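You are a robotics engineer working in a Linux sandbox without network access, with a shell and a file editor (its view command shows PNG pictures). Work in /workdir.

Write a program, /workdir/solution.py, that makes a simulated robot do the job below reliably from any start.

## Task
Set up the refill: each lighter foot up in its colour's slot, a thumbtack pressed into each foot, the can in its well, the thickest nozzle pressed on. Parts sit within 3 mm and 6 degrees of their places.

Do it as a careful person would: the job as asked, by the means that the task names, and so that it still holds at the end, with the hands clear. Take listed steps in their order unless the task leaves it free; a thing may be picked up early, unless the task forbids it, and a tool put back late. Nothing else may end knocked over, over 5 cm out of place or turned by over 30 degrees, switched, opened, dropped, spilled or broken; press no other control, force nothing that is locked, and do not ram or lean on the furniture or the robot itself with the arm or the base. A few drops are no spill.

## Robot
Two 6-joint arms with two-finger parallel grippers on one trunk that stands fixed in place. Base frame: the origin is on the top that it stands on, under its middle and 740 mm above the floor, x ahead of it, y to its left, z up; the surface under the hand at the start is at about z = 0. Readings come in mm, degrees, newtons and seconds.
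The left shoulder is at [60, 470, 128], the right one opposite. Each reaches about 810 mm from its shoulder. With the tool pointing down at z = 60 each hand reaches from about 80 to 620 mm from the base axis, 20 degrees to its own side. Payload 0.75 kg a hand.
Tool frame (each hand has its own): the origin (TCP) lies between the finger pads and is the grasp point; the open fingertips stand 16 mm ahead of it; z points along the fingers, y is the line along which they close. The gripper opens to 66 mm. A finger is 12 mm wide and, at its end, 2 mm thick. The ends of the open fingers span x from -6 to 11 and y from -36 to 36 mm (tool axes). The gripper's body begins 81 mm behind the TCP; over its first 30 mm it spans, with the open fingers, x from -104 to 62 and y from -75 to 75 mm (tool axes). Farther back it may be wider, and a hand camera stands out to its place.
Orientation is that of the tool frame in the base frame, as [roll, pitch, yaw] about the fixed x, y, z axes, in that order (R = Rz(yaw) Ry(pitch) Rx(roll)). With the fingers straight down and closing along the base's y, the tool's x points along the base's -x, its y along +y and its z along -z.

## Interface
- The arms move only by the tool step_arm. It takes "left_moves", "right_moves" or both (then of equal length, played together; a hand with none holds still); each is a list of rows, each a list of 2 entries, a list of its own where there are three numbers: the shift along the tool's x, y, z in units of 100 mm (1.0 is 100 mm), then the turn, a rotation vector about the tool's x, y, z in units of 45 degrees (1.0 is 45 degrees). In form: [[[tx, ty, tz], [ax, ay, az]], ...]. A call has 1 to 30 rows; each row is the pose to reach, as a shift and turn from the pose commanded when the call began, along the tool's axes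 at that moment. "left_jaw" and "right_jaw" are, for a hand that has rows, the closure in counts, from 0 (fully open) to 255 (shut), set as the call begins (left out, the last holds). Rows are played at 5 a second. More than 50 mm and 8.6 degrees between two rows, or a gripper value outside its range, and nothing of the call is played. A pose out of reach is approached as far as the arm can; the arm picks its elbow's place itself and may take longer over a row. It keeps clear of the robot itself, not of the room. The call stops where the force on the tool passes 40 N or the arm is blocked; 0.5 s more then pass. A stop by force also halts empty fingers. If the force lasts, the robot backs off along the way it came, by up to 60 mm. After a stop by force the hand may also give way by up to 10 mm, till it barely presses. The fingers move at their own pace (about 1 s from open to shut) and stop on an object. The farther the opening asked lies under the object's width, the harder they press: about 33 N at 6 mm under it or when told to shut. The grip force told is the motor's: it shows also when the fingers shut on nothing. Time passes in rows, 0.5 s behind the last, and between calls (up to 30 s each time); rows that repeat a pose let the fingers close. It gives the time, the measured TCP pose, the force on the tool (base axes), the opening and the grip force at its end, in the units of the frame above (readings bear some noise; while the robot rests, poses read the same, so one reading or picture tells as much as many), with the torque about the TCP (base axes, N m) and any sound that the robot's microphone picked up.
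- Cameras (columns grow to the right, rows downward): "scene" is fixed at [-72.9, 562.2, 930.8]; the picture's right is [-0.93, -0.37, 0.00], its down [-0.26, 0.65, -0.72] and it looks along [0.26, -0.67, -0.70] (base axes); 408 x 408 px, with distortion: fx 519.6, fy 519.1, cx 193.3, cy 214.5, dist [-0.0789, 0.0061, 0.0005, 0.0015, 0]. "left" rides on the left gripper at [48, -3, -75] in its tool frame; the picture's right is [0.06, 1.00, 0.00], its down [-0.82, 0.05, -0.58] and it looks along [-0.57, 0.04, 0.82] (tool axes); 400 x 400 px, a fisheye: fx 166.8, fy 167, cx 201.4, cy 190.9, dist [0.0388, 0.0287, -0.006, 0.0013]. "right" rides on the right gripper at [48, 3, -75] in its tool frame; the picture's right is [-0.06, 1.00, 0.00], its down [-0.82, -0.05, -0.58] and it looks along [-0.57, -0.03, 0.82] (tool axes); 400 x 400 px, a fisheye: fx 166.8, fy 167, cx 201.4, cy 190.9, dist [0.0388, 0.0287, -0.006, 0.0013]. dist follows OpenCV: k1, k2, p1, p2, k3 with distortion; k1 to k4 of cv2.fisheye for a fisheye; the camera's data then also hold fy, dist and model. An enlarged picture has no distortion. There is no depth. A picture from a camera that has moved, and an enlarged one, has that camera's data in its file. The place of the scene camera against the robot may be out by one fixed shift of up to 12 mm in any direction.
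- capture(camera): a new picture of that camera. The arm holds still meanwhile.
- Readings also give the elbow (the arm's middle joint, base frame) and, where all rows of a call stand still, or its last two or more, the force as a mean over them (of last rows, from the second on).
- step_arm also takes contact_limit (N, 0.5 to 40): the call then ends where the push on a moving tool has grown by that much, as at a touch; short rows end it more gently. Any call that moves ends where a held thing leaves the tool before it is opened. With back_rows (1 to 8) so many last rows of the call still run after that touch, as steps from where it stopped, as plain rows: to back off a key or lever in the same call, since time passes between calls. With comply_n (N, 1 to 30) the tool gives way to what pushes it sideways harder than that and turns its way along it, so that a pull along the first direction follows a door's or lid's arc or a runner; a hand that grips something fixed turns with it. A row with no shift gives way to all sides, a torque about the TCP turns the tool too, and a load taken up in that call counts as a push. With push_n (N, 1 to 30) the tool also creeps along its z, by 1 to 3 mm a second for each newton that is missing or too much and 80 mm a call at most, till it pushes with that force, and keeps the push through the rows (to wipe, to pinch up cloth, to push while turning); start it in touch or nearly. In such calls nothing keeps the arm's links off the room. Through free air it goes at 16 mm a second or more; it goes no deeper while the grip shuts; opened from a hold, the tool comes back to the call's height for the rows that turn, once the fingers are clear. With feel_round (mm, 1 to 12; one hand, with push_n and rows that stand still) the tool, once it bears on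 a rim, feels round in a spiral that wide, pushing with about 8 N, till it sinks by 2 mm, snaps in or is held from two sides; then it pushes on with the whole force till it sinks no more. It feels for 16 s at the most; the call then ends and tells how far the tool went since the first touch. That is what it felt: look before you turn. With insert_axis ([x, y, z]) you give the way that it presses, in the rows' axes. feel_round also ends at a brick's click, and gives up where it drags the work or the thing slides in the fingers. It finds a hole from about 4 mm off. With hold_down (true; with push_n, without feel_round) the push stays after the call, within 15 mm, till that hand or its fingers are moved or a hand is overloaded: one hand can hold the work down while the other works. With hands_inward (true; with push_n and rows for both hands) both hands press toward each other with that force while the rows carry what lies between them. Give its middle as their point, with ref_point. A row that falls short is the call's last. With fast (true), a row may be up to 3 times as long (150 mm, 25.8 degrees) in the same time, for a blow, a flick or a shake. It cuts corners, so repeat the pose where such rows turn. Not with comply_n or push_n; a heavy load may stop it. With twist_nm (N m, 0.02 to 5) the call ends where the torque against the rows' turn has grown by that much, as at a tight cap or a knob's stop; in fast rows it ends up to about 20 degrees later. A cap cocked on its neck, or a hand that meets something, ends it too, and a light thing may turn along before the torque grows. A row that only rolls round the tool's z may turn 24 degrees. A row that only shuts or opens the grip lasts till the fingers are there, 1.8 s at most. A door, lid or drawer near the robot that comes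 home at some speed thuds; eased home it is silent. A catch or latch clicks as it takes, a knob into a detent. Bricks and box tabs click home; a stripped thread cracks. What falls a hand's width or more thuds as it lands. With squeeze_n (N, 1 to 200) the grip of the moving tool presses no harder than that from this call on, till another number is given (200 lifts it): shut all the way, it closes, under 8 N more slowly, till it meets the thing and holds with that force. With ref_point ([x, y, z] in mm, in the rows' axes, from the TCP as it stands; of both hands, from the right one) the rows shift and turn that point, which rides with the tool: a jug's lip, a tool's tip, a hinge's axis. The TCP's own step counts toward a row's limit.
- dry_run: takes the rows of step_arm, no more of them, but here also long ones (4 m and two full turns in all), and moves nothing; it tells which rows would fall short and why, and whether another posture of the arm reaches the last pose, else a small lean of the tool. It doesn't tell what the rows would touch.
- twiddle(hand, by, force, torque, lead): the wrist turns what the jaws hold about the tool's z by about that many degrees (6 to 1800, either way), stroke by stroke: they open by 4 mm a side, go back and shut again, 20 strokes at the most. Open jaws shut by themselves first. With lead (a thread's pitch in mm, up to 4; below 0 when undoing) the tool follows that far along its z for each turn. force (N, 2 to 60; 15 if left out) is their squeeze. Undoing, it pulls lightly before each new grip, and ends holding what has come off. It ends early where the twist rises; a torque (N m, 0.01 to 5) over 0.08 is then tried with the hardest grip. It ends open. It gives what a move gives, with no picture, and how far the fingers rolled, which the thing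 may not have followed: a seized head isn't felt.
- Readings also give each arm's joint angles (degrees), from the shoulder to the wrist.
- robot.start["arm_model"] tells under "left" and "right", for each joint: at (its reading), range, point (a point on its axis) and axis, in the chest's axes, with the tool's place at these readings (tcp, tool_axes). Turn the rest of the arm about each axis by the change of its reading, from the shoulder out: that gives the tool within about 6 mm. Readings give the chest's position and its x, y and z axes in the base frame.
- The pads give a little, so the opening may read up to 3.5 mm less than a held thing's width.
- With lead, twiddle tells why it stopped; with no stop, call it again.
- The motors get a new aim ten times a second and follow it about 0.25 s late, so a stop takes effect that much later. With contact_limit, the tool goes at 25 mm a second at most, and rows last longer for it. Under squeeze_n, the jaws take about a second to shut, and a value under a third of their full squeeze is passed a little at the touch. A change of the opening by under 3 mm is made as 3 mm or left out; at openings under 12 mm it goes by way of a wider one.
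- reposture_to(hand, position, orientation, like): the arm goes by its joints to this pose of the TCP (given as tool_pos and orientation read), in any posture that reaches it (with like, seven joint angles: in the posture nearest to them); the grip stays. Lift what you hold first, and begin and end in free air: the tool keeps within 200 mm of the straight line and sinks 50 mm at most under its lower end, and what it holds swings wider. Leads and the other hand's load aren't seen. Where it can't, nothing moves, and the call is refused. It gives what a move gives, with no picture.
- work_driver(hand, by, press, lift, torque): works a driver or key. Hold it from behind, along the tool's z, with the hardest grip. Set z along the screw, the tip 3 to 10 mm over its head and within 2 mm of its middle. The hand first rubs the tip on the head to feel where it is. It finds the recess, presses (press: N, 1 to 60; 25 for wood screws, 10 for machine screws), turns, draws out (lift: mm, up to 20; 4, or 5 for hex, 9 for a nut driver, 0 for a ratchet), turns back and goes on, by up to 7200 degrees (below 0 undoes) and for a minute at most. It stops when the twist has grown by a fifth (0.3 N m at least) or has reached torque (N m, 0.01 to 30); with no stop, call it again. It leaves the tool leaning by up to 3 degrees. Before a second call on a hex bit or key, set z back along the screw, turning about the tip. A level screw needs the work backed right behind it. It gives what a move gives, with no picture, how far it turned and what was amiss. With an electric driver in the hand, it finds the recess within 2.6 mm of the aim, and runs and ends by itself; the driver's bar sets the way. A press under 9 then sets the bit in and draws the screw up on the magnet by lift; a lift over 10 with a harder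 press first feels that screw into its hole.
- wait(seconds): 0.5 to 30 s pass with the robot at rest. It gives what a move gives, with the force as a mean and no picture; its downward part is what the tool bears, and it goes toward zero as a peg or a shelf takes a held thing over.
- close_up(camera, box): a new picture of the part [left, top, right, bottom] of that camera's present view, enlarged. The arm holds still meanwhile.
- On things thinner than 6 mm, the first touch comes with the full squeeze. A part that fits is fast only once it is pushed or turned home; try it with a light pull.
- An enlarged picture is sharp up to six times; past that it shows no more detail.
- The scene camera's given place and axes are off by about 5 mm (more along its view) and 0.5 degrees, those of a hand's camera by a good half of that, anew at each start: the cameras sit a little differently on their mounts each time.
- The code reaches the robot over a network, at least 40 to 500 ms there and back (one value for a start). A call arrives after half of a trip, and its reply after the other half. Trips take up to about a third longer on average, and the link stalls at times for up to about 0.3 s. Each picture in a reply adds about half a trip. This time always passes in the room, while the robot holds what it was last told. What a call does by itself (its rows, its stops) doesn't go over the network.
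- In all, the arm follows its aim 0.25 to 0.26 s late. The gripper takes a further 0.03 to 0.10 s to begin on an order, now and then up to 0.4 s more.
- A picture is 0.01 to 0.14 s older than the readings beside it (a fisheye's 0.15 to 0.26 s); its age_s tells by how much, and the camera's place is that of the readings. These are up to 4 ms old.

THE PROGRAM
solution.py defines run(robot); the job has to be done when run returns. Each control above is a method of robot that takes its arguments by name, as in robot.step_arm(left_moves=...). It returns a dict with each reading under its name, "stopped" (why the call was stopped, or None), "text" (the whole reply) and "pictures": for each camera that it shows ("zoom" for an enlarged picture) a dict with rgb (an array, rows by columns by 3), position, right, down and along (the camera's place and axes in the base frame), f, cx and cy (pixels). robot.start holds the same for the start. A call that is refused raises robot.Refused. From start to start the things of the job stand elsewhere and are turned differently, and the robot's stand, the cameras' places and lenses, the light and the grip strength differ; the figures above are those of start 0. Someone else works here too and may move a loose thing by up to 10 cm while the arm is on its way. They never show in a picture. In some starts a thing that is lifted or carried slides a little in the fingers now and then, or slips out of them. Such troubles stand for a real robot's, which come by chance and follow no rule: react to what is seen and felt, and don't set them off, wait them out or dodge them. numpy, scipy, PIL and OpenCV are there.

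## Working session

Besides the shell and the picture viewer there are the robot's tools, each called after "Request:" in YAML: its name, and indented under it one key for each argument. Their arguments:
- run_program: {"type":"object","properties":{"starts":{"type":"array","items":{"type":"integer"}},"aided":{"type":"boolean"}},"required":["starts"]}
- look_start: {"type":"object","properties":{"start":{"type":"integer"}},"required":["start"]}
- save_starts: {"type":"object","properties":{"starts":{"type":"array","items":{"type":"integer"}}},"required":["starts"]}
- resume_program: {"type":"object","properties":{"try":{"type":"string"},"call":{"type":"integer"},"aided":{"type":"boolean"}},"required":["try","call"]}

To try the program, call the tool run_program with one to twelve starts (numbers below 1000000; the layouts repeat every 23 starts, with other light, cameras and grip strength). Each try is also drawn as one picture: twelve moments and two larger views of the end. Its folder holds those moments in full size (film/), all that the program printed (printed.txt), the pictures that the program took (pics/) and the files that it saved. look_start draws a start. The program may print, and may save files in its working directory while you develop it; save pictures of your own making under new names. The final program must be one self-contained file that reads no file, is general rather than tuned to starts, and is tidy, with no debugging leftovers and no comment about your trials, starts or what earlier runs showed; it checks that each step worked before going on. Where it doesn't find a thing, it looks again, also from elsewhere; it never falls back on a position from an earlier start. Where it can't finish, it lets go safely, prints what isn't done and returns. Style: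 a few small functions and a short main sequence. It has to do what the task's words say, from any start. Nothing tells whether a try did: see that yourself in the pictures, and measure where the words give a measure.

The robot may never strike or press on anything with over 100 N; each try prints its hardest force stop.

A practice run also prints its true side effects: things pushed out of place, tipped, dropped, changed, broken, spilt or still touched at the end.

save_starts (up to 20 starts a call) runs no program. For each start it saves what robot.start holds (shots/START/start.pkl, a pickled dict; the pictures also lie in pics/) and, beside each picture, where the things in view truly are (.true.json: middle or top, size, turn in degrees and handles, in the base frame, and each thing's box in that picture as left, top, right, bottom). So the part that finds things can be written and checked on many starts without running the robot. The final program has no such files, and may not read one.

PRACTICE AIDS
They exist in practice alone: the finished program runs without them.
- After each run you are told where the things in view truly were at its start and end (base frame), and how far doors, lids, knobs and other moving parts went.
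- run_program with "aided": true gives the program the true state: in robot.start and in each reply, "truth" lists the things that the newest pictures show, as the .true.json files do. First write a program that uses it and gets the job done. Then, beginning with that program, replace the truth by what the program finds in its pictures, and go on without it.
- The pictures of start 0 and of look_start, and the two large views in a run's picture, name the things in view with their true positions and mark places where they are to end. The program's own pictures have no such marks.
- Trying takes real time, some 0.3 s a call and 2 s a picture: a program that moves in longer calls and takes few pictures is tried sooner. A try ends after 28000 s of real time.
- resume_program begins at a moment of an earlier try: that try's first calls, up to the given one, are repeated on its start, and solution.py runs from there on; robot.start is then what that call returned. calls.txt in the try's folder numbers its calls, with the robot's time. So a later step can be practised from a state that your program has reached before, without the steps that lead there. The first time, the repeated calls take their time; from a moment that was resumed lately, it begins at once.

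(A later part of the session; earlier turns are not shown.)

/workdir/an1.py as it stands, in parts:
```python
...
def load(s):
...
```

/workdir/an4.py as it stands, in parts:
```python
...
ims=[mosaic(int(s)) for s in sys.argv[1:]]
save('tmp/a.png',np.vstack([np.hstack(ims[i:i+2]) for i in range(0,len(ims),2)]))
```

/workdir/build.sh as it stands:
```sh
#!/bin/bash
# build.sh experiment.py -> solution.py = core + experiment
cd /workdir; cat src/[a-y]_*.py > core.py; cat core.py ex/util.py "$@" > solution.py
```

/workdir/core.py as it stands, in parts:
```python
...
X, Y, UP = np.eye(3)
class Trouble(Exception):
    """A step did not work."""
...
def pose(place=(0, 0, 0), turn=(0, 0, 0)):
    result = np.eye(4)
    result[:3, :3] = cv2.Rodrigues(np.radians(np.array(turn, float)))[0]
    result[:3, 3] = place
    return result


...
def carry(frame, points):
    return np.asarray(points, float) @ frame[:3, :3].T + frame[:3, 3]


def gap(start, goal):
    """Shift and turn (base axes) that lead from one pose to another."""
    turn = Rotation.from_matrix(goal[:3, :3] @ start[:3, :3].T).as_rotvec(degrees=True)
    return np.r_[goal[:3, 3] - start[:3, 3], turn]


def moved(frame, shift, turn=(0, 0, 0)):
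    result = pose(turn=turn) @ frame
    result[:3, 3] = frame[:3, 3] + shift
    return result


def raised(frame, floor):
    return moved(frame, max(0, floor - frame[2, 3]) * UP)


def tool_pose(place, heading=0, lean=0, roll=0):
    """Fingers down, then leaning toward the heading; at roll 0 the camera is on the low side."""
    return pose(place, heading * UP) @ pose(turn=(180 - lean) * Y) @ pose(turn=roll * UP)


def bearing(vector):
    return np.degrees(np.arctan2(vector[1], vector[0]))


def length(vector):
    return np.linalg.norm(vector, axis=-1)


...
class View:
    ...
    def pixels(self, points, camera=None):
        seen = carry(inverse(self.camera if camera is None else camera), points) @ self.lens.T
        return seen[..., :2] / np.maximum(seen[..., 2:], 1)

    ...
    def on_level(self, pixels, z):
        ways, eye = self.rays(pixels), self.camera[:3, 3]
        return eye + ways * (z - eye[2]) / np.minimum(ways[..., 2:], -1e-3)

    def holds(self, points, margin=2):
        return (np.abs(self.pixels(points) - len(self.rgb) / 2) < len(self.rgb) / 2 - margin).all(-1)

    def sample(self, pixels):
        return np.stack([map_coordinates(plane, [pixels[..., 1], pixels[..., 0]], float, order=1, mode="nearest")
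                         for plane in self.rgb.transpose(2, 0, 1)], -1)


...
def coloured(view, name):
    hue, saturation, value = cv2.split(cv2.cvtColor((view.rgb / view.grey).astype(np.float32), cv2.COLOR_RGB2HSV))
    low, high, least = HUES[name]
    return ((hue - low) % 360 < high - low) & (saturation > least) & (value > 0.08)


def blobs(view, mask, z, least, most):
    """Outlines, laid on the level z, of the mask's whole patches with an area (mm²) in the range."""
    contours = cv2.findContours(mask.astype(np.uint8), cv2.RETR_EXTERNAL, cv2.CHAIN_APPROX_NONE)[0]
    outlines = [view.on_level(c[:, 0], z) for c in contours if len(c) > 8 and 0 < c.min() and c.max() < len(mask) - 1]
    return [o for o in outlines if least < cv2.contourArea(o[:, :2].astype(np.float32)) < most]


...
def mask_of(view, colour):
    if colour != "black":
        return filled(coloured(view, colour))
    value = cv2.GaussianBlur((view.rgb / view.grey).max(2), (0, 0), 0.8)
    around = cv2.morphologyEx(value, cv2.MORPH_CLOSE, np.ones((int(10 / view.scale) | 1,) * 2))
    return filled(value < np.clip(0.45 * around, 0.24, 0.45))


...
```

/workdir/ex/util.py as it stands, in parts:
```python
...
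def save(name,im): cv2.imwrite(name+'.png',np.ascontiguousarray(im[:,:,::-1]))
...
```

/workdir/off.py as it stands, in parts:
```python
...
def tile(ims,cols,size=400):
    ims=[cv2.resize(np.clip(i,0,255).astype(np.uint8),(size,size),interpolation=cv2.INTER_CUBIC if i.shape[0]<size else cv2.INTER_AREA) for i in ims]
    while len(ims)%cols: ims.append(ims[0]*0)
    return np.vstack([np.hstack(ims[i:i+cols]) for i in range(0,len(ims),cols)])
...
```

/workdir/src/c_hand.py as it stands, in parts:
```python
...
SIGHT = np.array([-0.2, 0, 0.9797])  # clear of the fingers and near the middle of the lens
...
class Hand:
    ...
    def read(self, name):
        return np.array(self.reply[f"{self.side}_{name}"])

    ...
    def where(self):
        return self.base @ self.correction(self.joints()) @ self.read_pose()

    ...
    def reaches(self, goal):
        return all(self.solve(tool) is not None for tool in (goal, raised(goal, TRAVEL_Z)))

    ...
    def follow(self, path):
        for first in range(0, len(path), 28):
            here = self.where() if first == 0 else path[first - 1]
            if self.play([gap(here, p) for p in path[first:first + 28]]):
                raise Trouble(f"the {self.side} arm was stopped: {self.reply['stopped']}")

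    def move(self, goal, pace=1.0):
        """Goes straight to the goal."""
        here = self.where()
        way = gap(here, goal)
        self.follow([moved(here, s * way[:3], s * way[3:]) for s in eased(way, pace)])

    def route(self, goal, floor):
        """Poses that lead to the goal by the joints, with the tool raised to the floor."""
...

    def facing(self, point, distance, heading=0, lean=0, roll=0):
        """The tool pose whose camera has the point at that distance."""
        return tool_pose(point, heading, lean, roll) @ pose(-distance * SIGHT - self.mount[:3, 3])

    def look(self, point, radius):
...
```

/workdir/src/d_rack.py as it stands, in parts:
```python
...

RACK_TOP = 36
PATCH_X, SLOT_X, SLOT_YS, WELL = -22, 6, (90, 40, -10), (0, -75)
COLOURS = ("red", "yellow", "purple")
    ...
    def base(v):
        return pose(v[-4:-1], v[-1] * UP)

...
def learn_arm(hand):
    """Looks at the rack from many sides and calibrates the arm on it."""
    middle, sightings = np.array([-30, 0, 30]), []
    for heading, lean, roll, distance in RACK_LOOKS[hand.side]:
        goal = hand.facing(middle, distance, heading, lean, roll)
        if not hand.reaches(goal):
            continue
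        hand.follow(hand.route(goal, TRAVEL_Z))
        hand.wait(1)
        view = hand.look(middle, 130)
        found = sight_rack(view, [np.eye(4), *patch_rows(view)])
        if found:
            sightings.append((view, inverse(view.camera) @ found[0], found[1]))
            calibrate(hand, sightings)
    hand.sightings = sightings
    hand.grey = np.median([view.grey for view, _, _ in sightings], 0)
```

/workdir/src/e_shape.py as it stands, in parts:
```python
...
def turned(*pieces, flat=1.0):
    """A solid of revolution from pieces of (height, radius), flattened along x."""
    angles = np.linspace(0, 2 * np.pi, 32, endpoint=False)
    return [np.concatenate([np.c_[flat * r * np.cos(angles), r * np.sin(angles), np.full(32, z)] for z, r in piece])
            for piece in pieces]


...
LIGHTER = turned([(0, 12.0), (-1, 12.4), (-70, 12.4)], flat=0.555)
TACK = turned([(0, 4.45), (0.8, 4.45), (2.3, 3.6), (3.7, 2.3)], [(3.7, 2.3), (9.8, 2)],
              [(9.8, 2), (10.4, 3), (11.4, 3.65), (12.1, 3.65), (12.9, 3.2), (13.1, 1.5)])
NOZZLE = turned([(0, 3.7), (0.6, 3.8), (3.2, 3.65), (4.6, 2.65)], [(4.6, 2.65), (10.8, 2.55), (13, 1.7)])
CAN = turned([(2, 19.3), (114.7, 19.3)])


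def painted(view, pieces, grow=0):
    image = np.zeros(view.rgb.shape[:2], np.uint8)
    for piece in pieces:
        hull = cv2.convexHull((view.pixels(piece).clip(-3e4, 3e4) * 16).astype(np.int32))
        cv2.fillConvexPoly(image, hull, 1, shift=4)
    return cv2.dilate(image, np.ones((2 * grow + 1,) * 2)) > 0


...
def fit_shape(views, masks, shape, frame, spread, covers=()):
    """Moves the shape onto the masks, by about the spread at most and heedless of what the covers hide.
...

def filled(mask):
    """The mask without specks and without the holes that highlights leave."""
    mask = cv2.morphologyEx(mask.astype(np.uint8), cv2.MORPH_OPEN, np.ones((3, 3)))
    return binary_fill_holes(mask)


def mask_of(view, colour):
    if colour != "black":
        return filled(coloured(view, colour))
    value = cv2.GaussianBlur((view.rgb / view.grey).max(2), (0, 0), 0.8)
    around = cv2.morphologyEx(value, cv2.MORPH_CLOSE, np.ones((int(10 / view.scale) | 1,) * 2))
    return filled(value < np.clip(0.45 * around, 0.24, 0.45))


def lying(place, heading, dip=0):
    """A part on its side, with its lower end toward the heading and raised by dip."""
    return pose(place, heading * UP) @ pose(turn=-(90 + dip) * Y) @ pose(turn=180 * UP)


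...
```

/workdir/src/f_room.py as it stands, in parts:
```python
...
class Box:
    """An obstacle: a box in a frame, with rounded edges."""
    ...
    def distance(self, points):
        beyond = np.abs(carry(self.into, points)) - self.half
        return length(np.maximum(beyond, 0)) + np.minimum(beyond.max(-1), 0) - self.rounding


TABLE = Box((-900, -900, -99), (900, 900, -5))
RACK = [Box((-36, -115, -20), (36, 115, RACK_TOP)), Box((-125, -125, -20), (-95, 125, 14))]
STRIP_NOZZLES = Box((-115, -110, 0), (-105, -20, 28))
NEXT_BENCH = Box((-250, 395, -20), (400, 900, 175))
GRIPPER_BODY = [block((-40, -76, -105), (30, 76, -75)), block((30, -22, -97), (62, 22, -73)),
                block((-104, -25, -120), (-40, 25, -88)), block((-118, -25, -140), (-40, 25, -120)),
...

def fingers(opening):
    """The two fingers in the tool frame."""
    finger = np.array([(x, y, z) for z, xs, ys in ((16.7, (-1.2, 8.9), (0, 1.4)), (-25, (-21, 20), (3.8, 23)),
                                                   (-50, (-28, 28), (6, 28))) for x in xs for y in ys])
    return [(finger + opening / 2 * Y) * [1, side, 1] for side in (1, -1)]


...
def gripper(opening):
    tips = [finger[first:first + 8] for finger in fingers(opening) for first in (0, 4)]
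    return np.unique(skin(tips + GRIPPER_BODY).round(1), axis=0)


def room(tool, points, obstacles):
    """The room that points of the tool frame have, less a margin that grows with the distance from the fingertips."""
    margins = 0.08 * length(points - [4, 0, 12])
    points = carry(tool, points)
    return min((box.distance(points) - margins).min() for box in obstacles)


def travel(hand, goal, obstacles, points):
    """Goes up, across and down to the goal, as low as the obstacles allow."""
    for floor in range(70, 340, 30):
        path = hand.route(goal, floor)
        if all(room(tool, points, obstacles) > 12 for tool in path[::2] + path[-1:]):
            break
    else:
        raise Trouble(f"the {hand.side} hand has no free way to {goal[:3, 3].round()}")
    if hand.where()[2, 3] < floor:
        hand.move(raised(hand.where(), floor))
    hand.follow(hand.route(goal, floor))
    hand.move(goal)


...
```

```bash
cd /workdir; rm -f tmp/a.png; cat > an5.py <<'E'
from an1 import *
ims=[]
for s,p in ((14,(-162,-62,6)),(2,(-152,4,6)),(3,(60,-82,6)),(13,(-91,102,3)),(0,(-92,-5,3))):
    V,HH=load(s);p=np.array(p,float)
    for v in V:
        if v.holds(p,30):
            c=v.pixels(p).astype(int);m=mask_of(v,'black');sl=np.s_[c[1]-25:c[1]+25,c[0]-25:c[0]+25]
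            val=(v.rgb/v.grey).max(2)[sl]
            im=cv2.resize(v.rgb[sl],(200,200),interpolation=cv2.INTER_CUBIC);mm=cv2.resize(m[sl].astype(np.uint8),(200,200),interpolation=0)
            cv2.drawContours(im,cv2.findContours(mm,0,1)[0],-1,(255,0,255),1);cv2.putText(im,'%d %.2f %d'%(s,val.min(),m[sl].sum()*v.scale**2),(3,15),0,.5,(255,255,0),1);ims.append(im)
save('tmp/a.png',tile(ims,6,200));print(V[0].rgb.shape,V[0].scale)
E
python an5.py 2>&1 | grep -v -i warn
```

```text
(400, 400, 3) 0.9252037319878684
```

View /workdir/tmp/a.png

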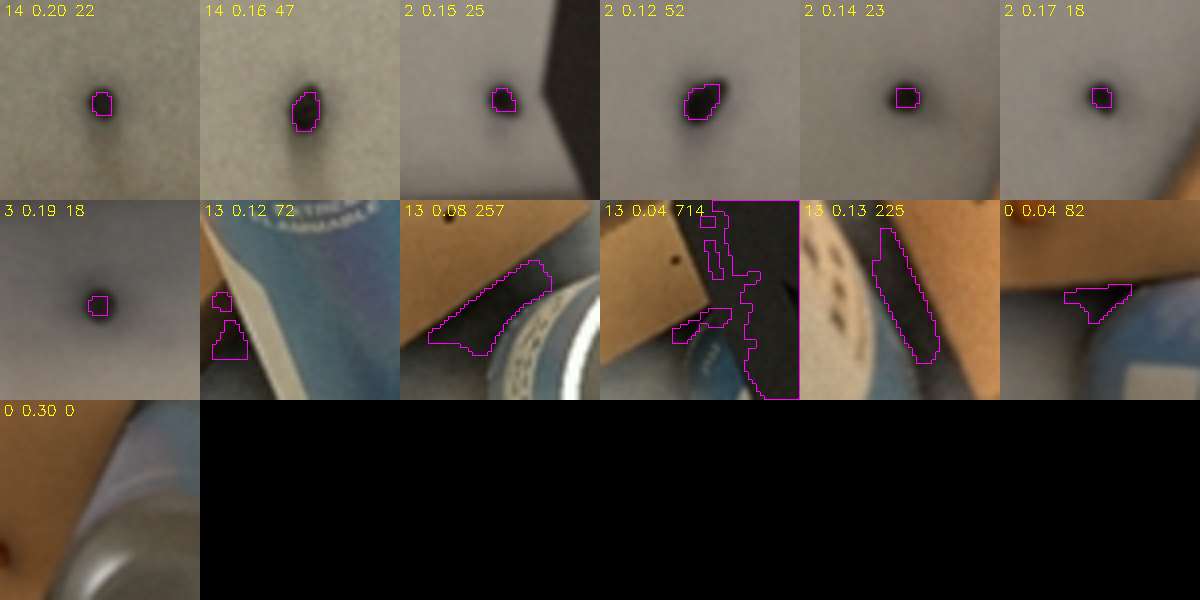

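```bash
cd /workdir; cp -r src tmp/src_old; python - <<'E'
import re
def sub(f,a,b,n=1):
    s=open(f).read();assert a in s,(f,a);open(f,'w').write(s.replace(a,b,n))
sub('src/c_hand.py','''    def facing(self, point, distance, heading=0, lean=0, roll=0):
        """The tool pose whose camera has the point at that distance."""
        return tool_pose(point, heading, lean, roll) @ pose(-distance * SIGHT - self.mount[:3, 3])
''','''    def facing(self, point, distance, tool):
        """The pose, turned like the tool, whose camera has the point at that distance."""
        return moved(tool, point - tool[:3, 3]) @ pose(-distance * SIGHT - self.mount[:3, 3])
''')
sub('src/d_rack.py','hand.facing(middle, distance, heading, lean, roll)','hand.facing(middle, distance, tool_pose(middle, heading, lean, roll))')
sub('src/d_rack.py','RACK_TOP = 36\n','RACK_TOP, RACK_FLOOR = 36, 6\n')
sub('src/e_shape.py','''    if colour != "black":
        return filled(coloured(view, colour))
''','''    if colour == "blue":  # the can's label parts its paint
        mask = filled(coloured(view, colour)).astype(np.uint8)
        return cv2.fillConvexPoly(mask, cv2.convexHull(cv2.findNonZero(mask)), 1) > 0 if mask.any() else mask > 0
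    if colour != "black":
        return filled(coloured(view, colour))
''')
sub('src/e_shape.py','np.ones((int(10 / view.scale) | 1,) * 2)','np.ones((max(21, int(10 / view.scale) | 1),) * 2)')
s=open('src/f_room.py').read()
s=s[:s.index('def travel(')]
s=s.replace('''RACK = [Box((-36, -115, -20), (36, 115, RACK_TOP)), Box((-125, -125, -20), (-95, 125, 14))]
STRIP_NOZZLES = Box((-115, -110, 0), (-105, -20, 28))
NEXT_BENCH = Box((-250, 395, -20), (400, 900, 175))
''','''RACK = [Box((-36, -115, -20), (36, 115, RACK_TOP)), Box((-125, -125, -20), (-95, 125, 14)),
        Box((-10, -134, -20), (10, 134, 2))]  # the block, the strip for the nozzles, the brackets
OTHER_NOZZLES = Box((-115, -110, 0), (-105, -20, 28))
NEXT_BENCH = [Box((-250, 395, -20), (400, 900, 175)), Box((140, 270, -20), (400, 900, 270))]
ANYWHERE = Box((-330, -400, -20), (140, 330, 145))  # where the can may stand while it hasn't been found
''')
s=s.replace('''def fingers(opening):''','''def post(frame, radius, height):
    """An eight-sided post."""
    return [Box((-radius, -0.42 * radius, -20), (radius, 0.42 * radius, height), frame @ pose(turn=turn * UP))
            for turn in (0, 45, 90, 135)]


def fingers(opening):''')
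s+='''def in_sight(eye, point, obstacles):
    return min(box.distance(np.linspace(eye, point, 60)[:-2]).min() for box in obstacles) > 0


def travel(hand, goal, obstacles, points):
    """Goes up, across and down to the goal, as low as the obstacles allow."""
    rooms = {}
    for floor in range(70, 340, 30):
        path = hand.route(goal, floor)
        rooms[floor] = min(room(tool, points, obstacles) for tool in path[::2] + path[-1:])
        if rooms[floor] > 15:
            break
    floor = max(rooms, key=rooms.get)
    if rooms[floor] < 0:
        raise Trouble(f"the {hand.side} hand has no free way to {goal[:3, 3].round()}")
    if hand.where()[2, 3] < floor:
        hand.move(raised(hand.where(), floor))
    hand.follow(hand.route(goal, floor))
    hand.move(goal)


def viewpoint(hand, point, distance, obstacles, slant):
    """A free pose from which the hand's camera sees the point, about so many degrees from straight above."""
    here, points = hand.where(), gripper(66)
    goals = [hand.facing(point, distance, tool_pose(point, heading, lean, roll)) for heading in range(0, 360, 30)
             for lean in (0, 12, 25, 40) for roll in (0, 90, 180, 270) if lean or not roll]

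    def cost(goal):
        return abs(np.degrees(np.arccos(-goal[2, :3] @ SIGHT)) - slant) + 0.1 * length(gap(here, goal)[3:])
    for goal in sorted(goals, key=cost):
        if (in_sight(carry(goal, hand.mount[:3, 3]), point, obstacles) and room(goal, points, obstacles) > 15
                and hand.reaches(goal)):
            return goal
    return None
'''
open('src/f_room.py','w').write(s)
E
cat > src/g_find.py <<'E'


# ---------------------------------------------------------------- the parts, and finding them in a picture

class Kind(NamedTuple):
    name: str
    shape: list  # its coloured part
    ends: tuple  # lowest and highest z of all of it
    half: tuple  # half its size along x and y
    rest: tuple  # lying: the height of its origin, and how far its lower end is raised (degrees)
    metal: tuple  # the z range of its metal end
    leans: tuple  # how far the tool leans to pick it up standing, the best first
    grip: float  # the z at which it is gripped
    widths: tuple  # what the opening reads when it is held
    entry: float  # how deep it goes into its place
    near: float  # the distance for a close look


LIGHTERS = Kind("lighter", LIGHTER, (-81, 0), (6.9, 12.4), (6.9, 0), (-80, -72), (), -16, (20, 27), 30, 190)
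TACKS = Kind("thumbtack", TACK, (-9.7, 13.1), (4.5, 4.5), (4.45, 4), (), (), 7.5, (2.5, 9.5), 9.7, 150)
NOZZLES = Kind("nozzle", NOZZLE, (0, 13), (3.8, 3.8), (3.8, 11), (), (42, 30, 15, 0), 10.5, (2, 8), 6, 150)
CANS = Kind("can", CAN, (0, 140), (19.6, 19.6), (19.6, 0), (116, 127), (0, 20), 103, (34, 41), 30, 260)


class Part:
    """A part that belongs at a place in the frame of its base: another part, or else the rack."""

    def __init__(self, kind, colour, place, base=None):
        self.kind, self.colour, self.place, self.base = kind, colour, place, base
        self.name = f"{colour} {kind.name}" + (f" on the {base.name}" if base else "")
        self.frame, self.hints, self.seated, self.done = None, [], False, False

    def goal(self):
        return pose(carry(self.base.frame, self.place) if self.base else self.place)

    def middle(self, frame=None):
        return carry(self.frame if frame is None else frame, np.mean(self.kind.ends) * UP)

    def box(self, frame=None, grow=0):
        half, (low, high) = np.add(self.kind.half, grow), self.kind.ends
        return Box((*-half, low - grow), (*half, high + grow), self.frame if frame is None else frame, 0.5 * half[0])


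def standing(frame):
    return frame[2, 2] > 0.7


def in_well(point):
    return length(point[:2] - WELL) < 23


def level_under(view, pixel):
    """The height of the surface that the view shows at the pixel."""
    if in_well(view.on_level(pixel, RACK_TOP)):
        return RACK_FLOOR
    for box in RACK:
        top = box.corners[:, 2].max()
        if box.distance(view.on_level(pixel, top + 4) - 5 * UP) < 0:
            return top
    return 0


def metal_end(view, kind, frame):
    """How busy the picture is where the part's metal end would be."""
    grid = np.array([(kind.half[0] * np.sign(frame[2, 0]) / 2, y, z)
                     for y in np.linspace(-0.8, 0.8, 12) * kind.half[1] for z in np.linspace(*kind.metal, 6)])
    return length(np.diff(view.sample(view.pixels(carry(frame, grid))).reshape(12, 6, 3), axis=0)).mean()


def fit_outline(view, mask, kind, pixels, covers):
    """The pose in which a part of that kind best explains a patch of the mask, with its score."""
    level, (height, dip) = level_under(view, pixels.mean(0)), kind.rest
    outline = view.on_level(pixels, level + height)
    centre, along = outline.mean(0), np.linalg.svd(outline - outline.mean(0), full_matrices=False)[2][0]
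    middle = np.mean([extreme(np.vstack(kind.shape)[:, 2]) for extreme in (min, max)])
    guesses = [lying(centre, bearing(way), dip) @ pose(-middle * UP) for way in (along, -along)]
    fits = [fit_shape([view], [mask], kind.shape, moved(g, (level + height - g[2, 3]) * UP), ON_TABLE, covers) for g in guesses]
    fits = [max(fits, key=lambda fit: metal_end(view, kind, fit[0]) if kind.metal else fit[1])]
    if kind.leans:
        guess = pose(view.on_level(pixels.mean(0), level + middle) - middle * UP)
        fits.append(fit_shape([view], [mask], kind.shape, guess, [middle, middle, 0, 0, 0, 0], covers))
    return max(fits, key=lambda fit: fit[1])


def spot(view, part, covers):
    """Poses, each with its score, in which the view may show the part."""
    kind, covers = part.kind, covers + view.fingers
    mask = mask_of(view, part.colour, painted(view, covers, 3))
    area = np.ptp(np.vstack(kind.shape)[:, 2]) * 2 * kind.half[1]
    return [fit_outline(view, mask, kind, view.pixels(outline), covers)
            for outline in blobs(view, mask, kind.half[0], 0.15 * area, 2.5 * area)]


def leaflet_box(frame, half_width):
    """The leaflet, which leans back from its lower edge at the frame."""
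    return Box((0, -half_width, 0), (120, half_width, 300), frame @ pose(turn=27 * Y))


def find_leaflet(views):
    """The leaflet's lower edge is the long straight step from the table up to its brighter paper."""
    xs, ys = np.arange(45, 260, 2.0), np.arange(-420, 360, 10.0)
    points = np.stack(np.meshgrid(xs, ys, [0], indexing="ij"), -1)[:, :, 0]
    total, count = np.zeros((2, *points.shape[:2]))
    for view in views:
        hidden = cv2.remap(painted(view, view.fingers, 10).astype(np.uint8), view.pixels(points).astype(np.float32), None, 0)
        seen = view.holds(points, 6) & (hidden == 0)
        far, near = (view.sample(view.pixels(points + 3 * side * X)).mean(-1) + 1 for side in (1, -1))
        total += seen * np.clip(np.log(far / near), -0.3, 0.3)
        count += seen
    steps, edges = total / np.maximum(count, 1), []
    for x, turn in itertools.product(xs, range(-25, 26)):
        line = x - ys * np.tan(np.radians(turn))
        sums = np.convolve(map_coordinates(steps, [(line - xs[0]) / 2, range(len(ys))], order=1), np.ones(42), "same")
        edges.append((sums.max(), line[sums.argmax()], ys[sums.argmax()] - 5, turn))
    strength, x, y, turn = max(edges)
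    return leaflet_box(pose((x - 2, y, 0), turn * UP), 222) if strength > 4 else None


def find_clutter(views, covers):
    """Boxes round the wooden things that don't belong to the job."""
    boxes = []
    for view in views:
        for outline in blobs(view, mask_of(view, "wood", painted(view, covers, 6)), 12, 2100, 20000):
            middle, size, turn = cv2.minAreaRect(outline[:, :2].astype(np.float32))
            half = np.divide(size, 2)
            boxes.append(Box((*-half, -20), (*half, 38), pose((*middle, 0), turn * UP)))
    return boxes
E
python - <<'E'
s=open('/workdir/src/e_shape.py').read()
a=s.index('def filled(');b=s.index('def lying(')
s=s[:a]+'''def mask_of(view, colour, hidden):
    """Where the view shows the colour, without specks and without the holes that highlights and labels leave."""
    if colour == "black":
        value = cv2.GaussianBlur((view.rgb / view.grey).max(2), (0, 0), 0.8)
        around = cv2.morphologyEx(value, cv2.MORPH_CLOSE, np.ones((max(21, int(10 / view.scale) | 1),) * 2))
        mask = value < np.clip(0.45 * around, 0.24, 0.45)
    else:
        mask = coloured(view, colour)
    mask = cv2.morphologyEx((mask & ~hidden).astype(np.uint8), cv2.MORPH_OPEN, np.ones((3, 3)))
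    if colour == "blue" and mask.any():
        cv2.fillConvexPoly(mask, cv2.convexHull(cv2.findNonZero(mask)), 1)
    return binary_fill_holes(mask)


'''+s[b:]
s=s.replace('''CAN = turned([(2, 19.3), (114.7, 19.3)])
''','''CAN = turned([(2, 19.3), (114.7, 19.3)])
ON_TABLE = (10, 10, 0, 0, 0, 30)  # the spread of a thing that can only slide and turn on its support
''')
open('/workdir/src/e_shape.py','w').write(s)
E
./build.sh ex/none.py; cat > an5.py <<'E'
from an1 import *
for s in map(int,sys.argv[1:]):
    V,HH=load(s);lf=find_leaflet(V);B=HH[0]['base']
    cov=[lf.corners];rej=[Box((-45,-575,-9),(165,-365,130),B,0),Box((-65,-65,-9),(65,65,130),B),*NEXT_BENCH,Box((-10,-30,0),(22,110,60))]
    cl=find_clutter(V,cov+[b.corners for b in RACK]);o=''
    for p in Part(NOZZLES,'black',0),Part(CANS,'blue',0):
        F=sorted([f for v in V for f in spot(v,p,cov) if all(b.distance(p.middle(f[0]))>0 for b in rej+cl)],key=lambda f:-f[1])
        o+=' | '.join('%d,%d%s %.2f'%(*p.middle(f)[:2],'u'*int(standing(f)),sc) for f,sc in F[:4])+'  ###  '
    t=[t['centre'] for t in json.load(open(f'shots/{s}/pics/000_scene.true.json'))['things'] if 'gas can' in t['name']]
    print(s,o,(t[0]+B[:3,3])[:2].round() if t else '')
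E
sed -i '1a import json' an5.py; python an5.py 0 1 2 3 4 5 6 7 8 9 10 11 12 13 14 15 16 17 18 19 2>&1 | grep -v -i warn
```

```text
0 54,-115 0.68 | -139,-157u 0.67 | 6,-58 0.66 | 34,-161u 0.66  ###  -80,4u 0.26  ###   [-74.  12.]
1 -74,-336u 0.71 | 4,-57 0.64 | -59,-162u 0.62 | -135,-166 0.62  ###  68,5u 0.17  ###   [78. 15.]
2 6,-58 0.69 | -136,-195u 0.63 | -152,4u 0.58 | 39,-72 0.57  ###    ###   [ 73. -54.]
3 -27,-204u 0.67 | 4,-58u 0.55 | 62,-83u 0.52 | 59,-82u 0.47  ###  -130,200u 0.65  ###   [-132.  201.]
4 -141,-152u 0.74 | 34,-274 0.72 | 6,-58 0.65 | 35,-275u 0.64  ###  -81,147u 0.22  ###   [-78. 138.]
5 -141,-13u 0.66 | -88,-118u 0.63 | -142,-12u 0.60 | -53,-224u 0.55  ###    ###   [ -54. -122.]
6 -17,-237 0.72 | -111,192u 0.68 | -136,-195u 0.68 | 8,-59 0.65  ###  -264,134u 0.43 | -267,123u 0.22  ###   [-273.  130.]
7 -178,-35u 0.69 | -209,-111 0.67 | 38,-169u 0.63 | -177,-34u 0.63  ###    ###   [51. 40.]
8 6,-143u 0.76 | -80,-195u 0.70 | 6,-58 0.63 | 7,-143u 0.62  ###    ###   [  5. 255.]
9 3,117 0.80 | 2,117 0.75 | -137,-160u 0.68 | -48,-191u 0.68  ###  -190,69u 0.30 | -170,74u 0.24  ###   [-185.   68.]
10 -195,55u 0.67 | -195,58u 0.66 | 30,-229u 0.65 | -54,-204 0.62  ###    ###   [-72. 193.]
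11 -4,-226 0.82 | -169,-115 0.76 | -168,-115 0.71 | 8,-59 0.64  ###    ###   [ 67. -84.]
12 -185,-120u 0.72 | -15,-181u 0.70 | -169,-43u 0.67 | -169,-42u 0.56  ###  -40,206u 0.37  ###   [-52. 207.]
13 49,67 0.72 | 48,67 0.67 | -124,-178u 0.66 | -94,87u 0.66  ###  -69,115u 0.42  ###   [-65. 105.]
14 11,-221 0.68 | -40,-156u 0.67 | -195,-123u 0.60 | -160,-61u 0.53  ###  -186,25u 0.39 | -168,27u 0.33  ###   [-187.   24.]
15 6,-58 0.68 | 79,50 0.67 | -137,-195 0.66 | 68,-171u 0.65  ###  -43,219u 0.40  ###   [-46. 217.]
16 -36,-48 0.77 | -51,-37 0.71 | -226,-93u 0.62 | -170,-135u 0.61  ###    ###   [-74. -36.]
17 -113,158 0.77 | -50,88 0.77 | -113,159 0.77 | -39,-205 0.72  ###  -64,91u 0.49  ###   [-66.  91.]
18 -160,-171 0.66 | 80,-21 0.66 | 79,-20 0.65 | -31,-170u 0.64  ###  -177,-29u 0.45 | -186,-47u 0.39 | -171,-46u 0.34  ###   [-173.  -44.]
19 25,-240 0.74 | 25,-240 0.67 | -35,-171u 0.66 | -207,-92u 0.63  ###    ###   [-243.  101.]
```

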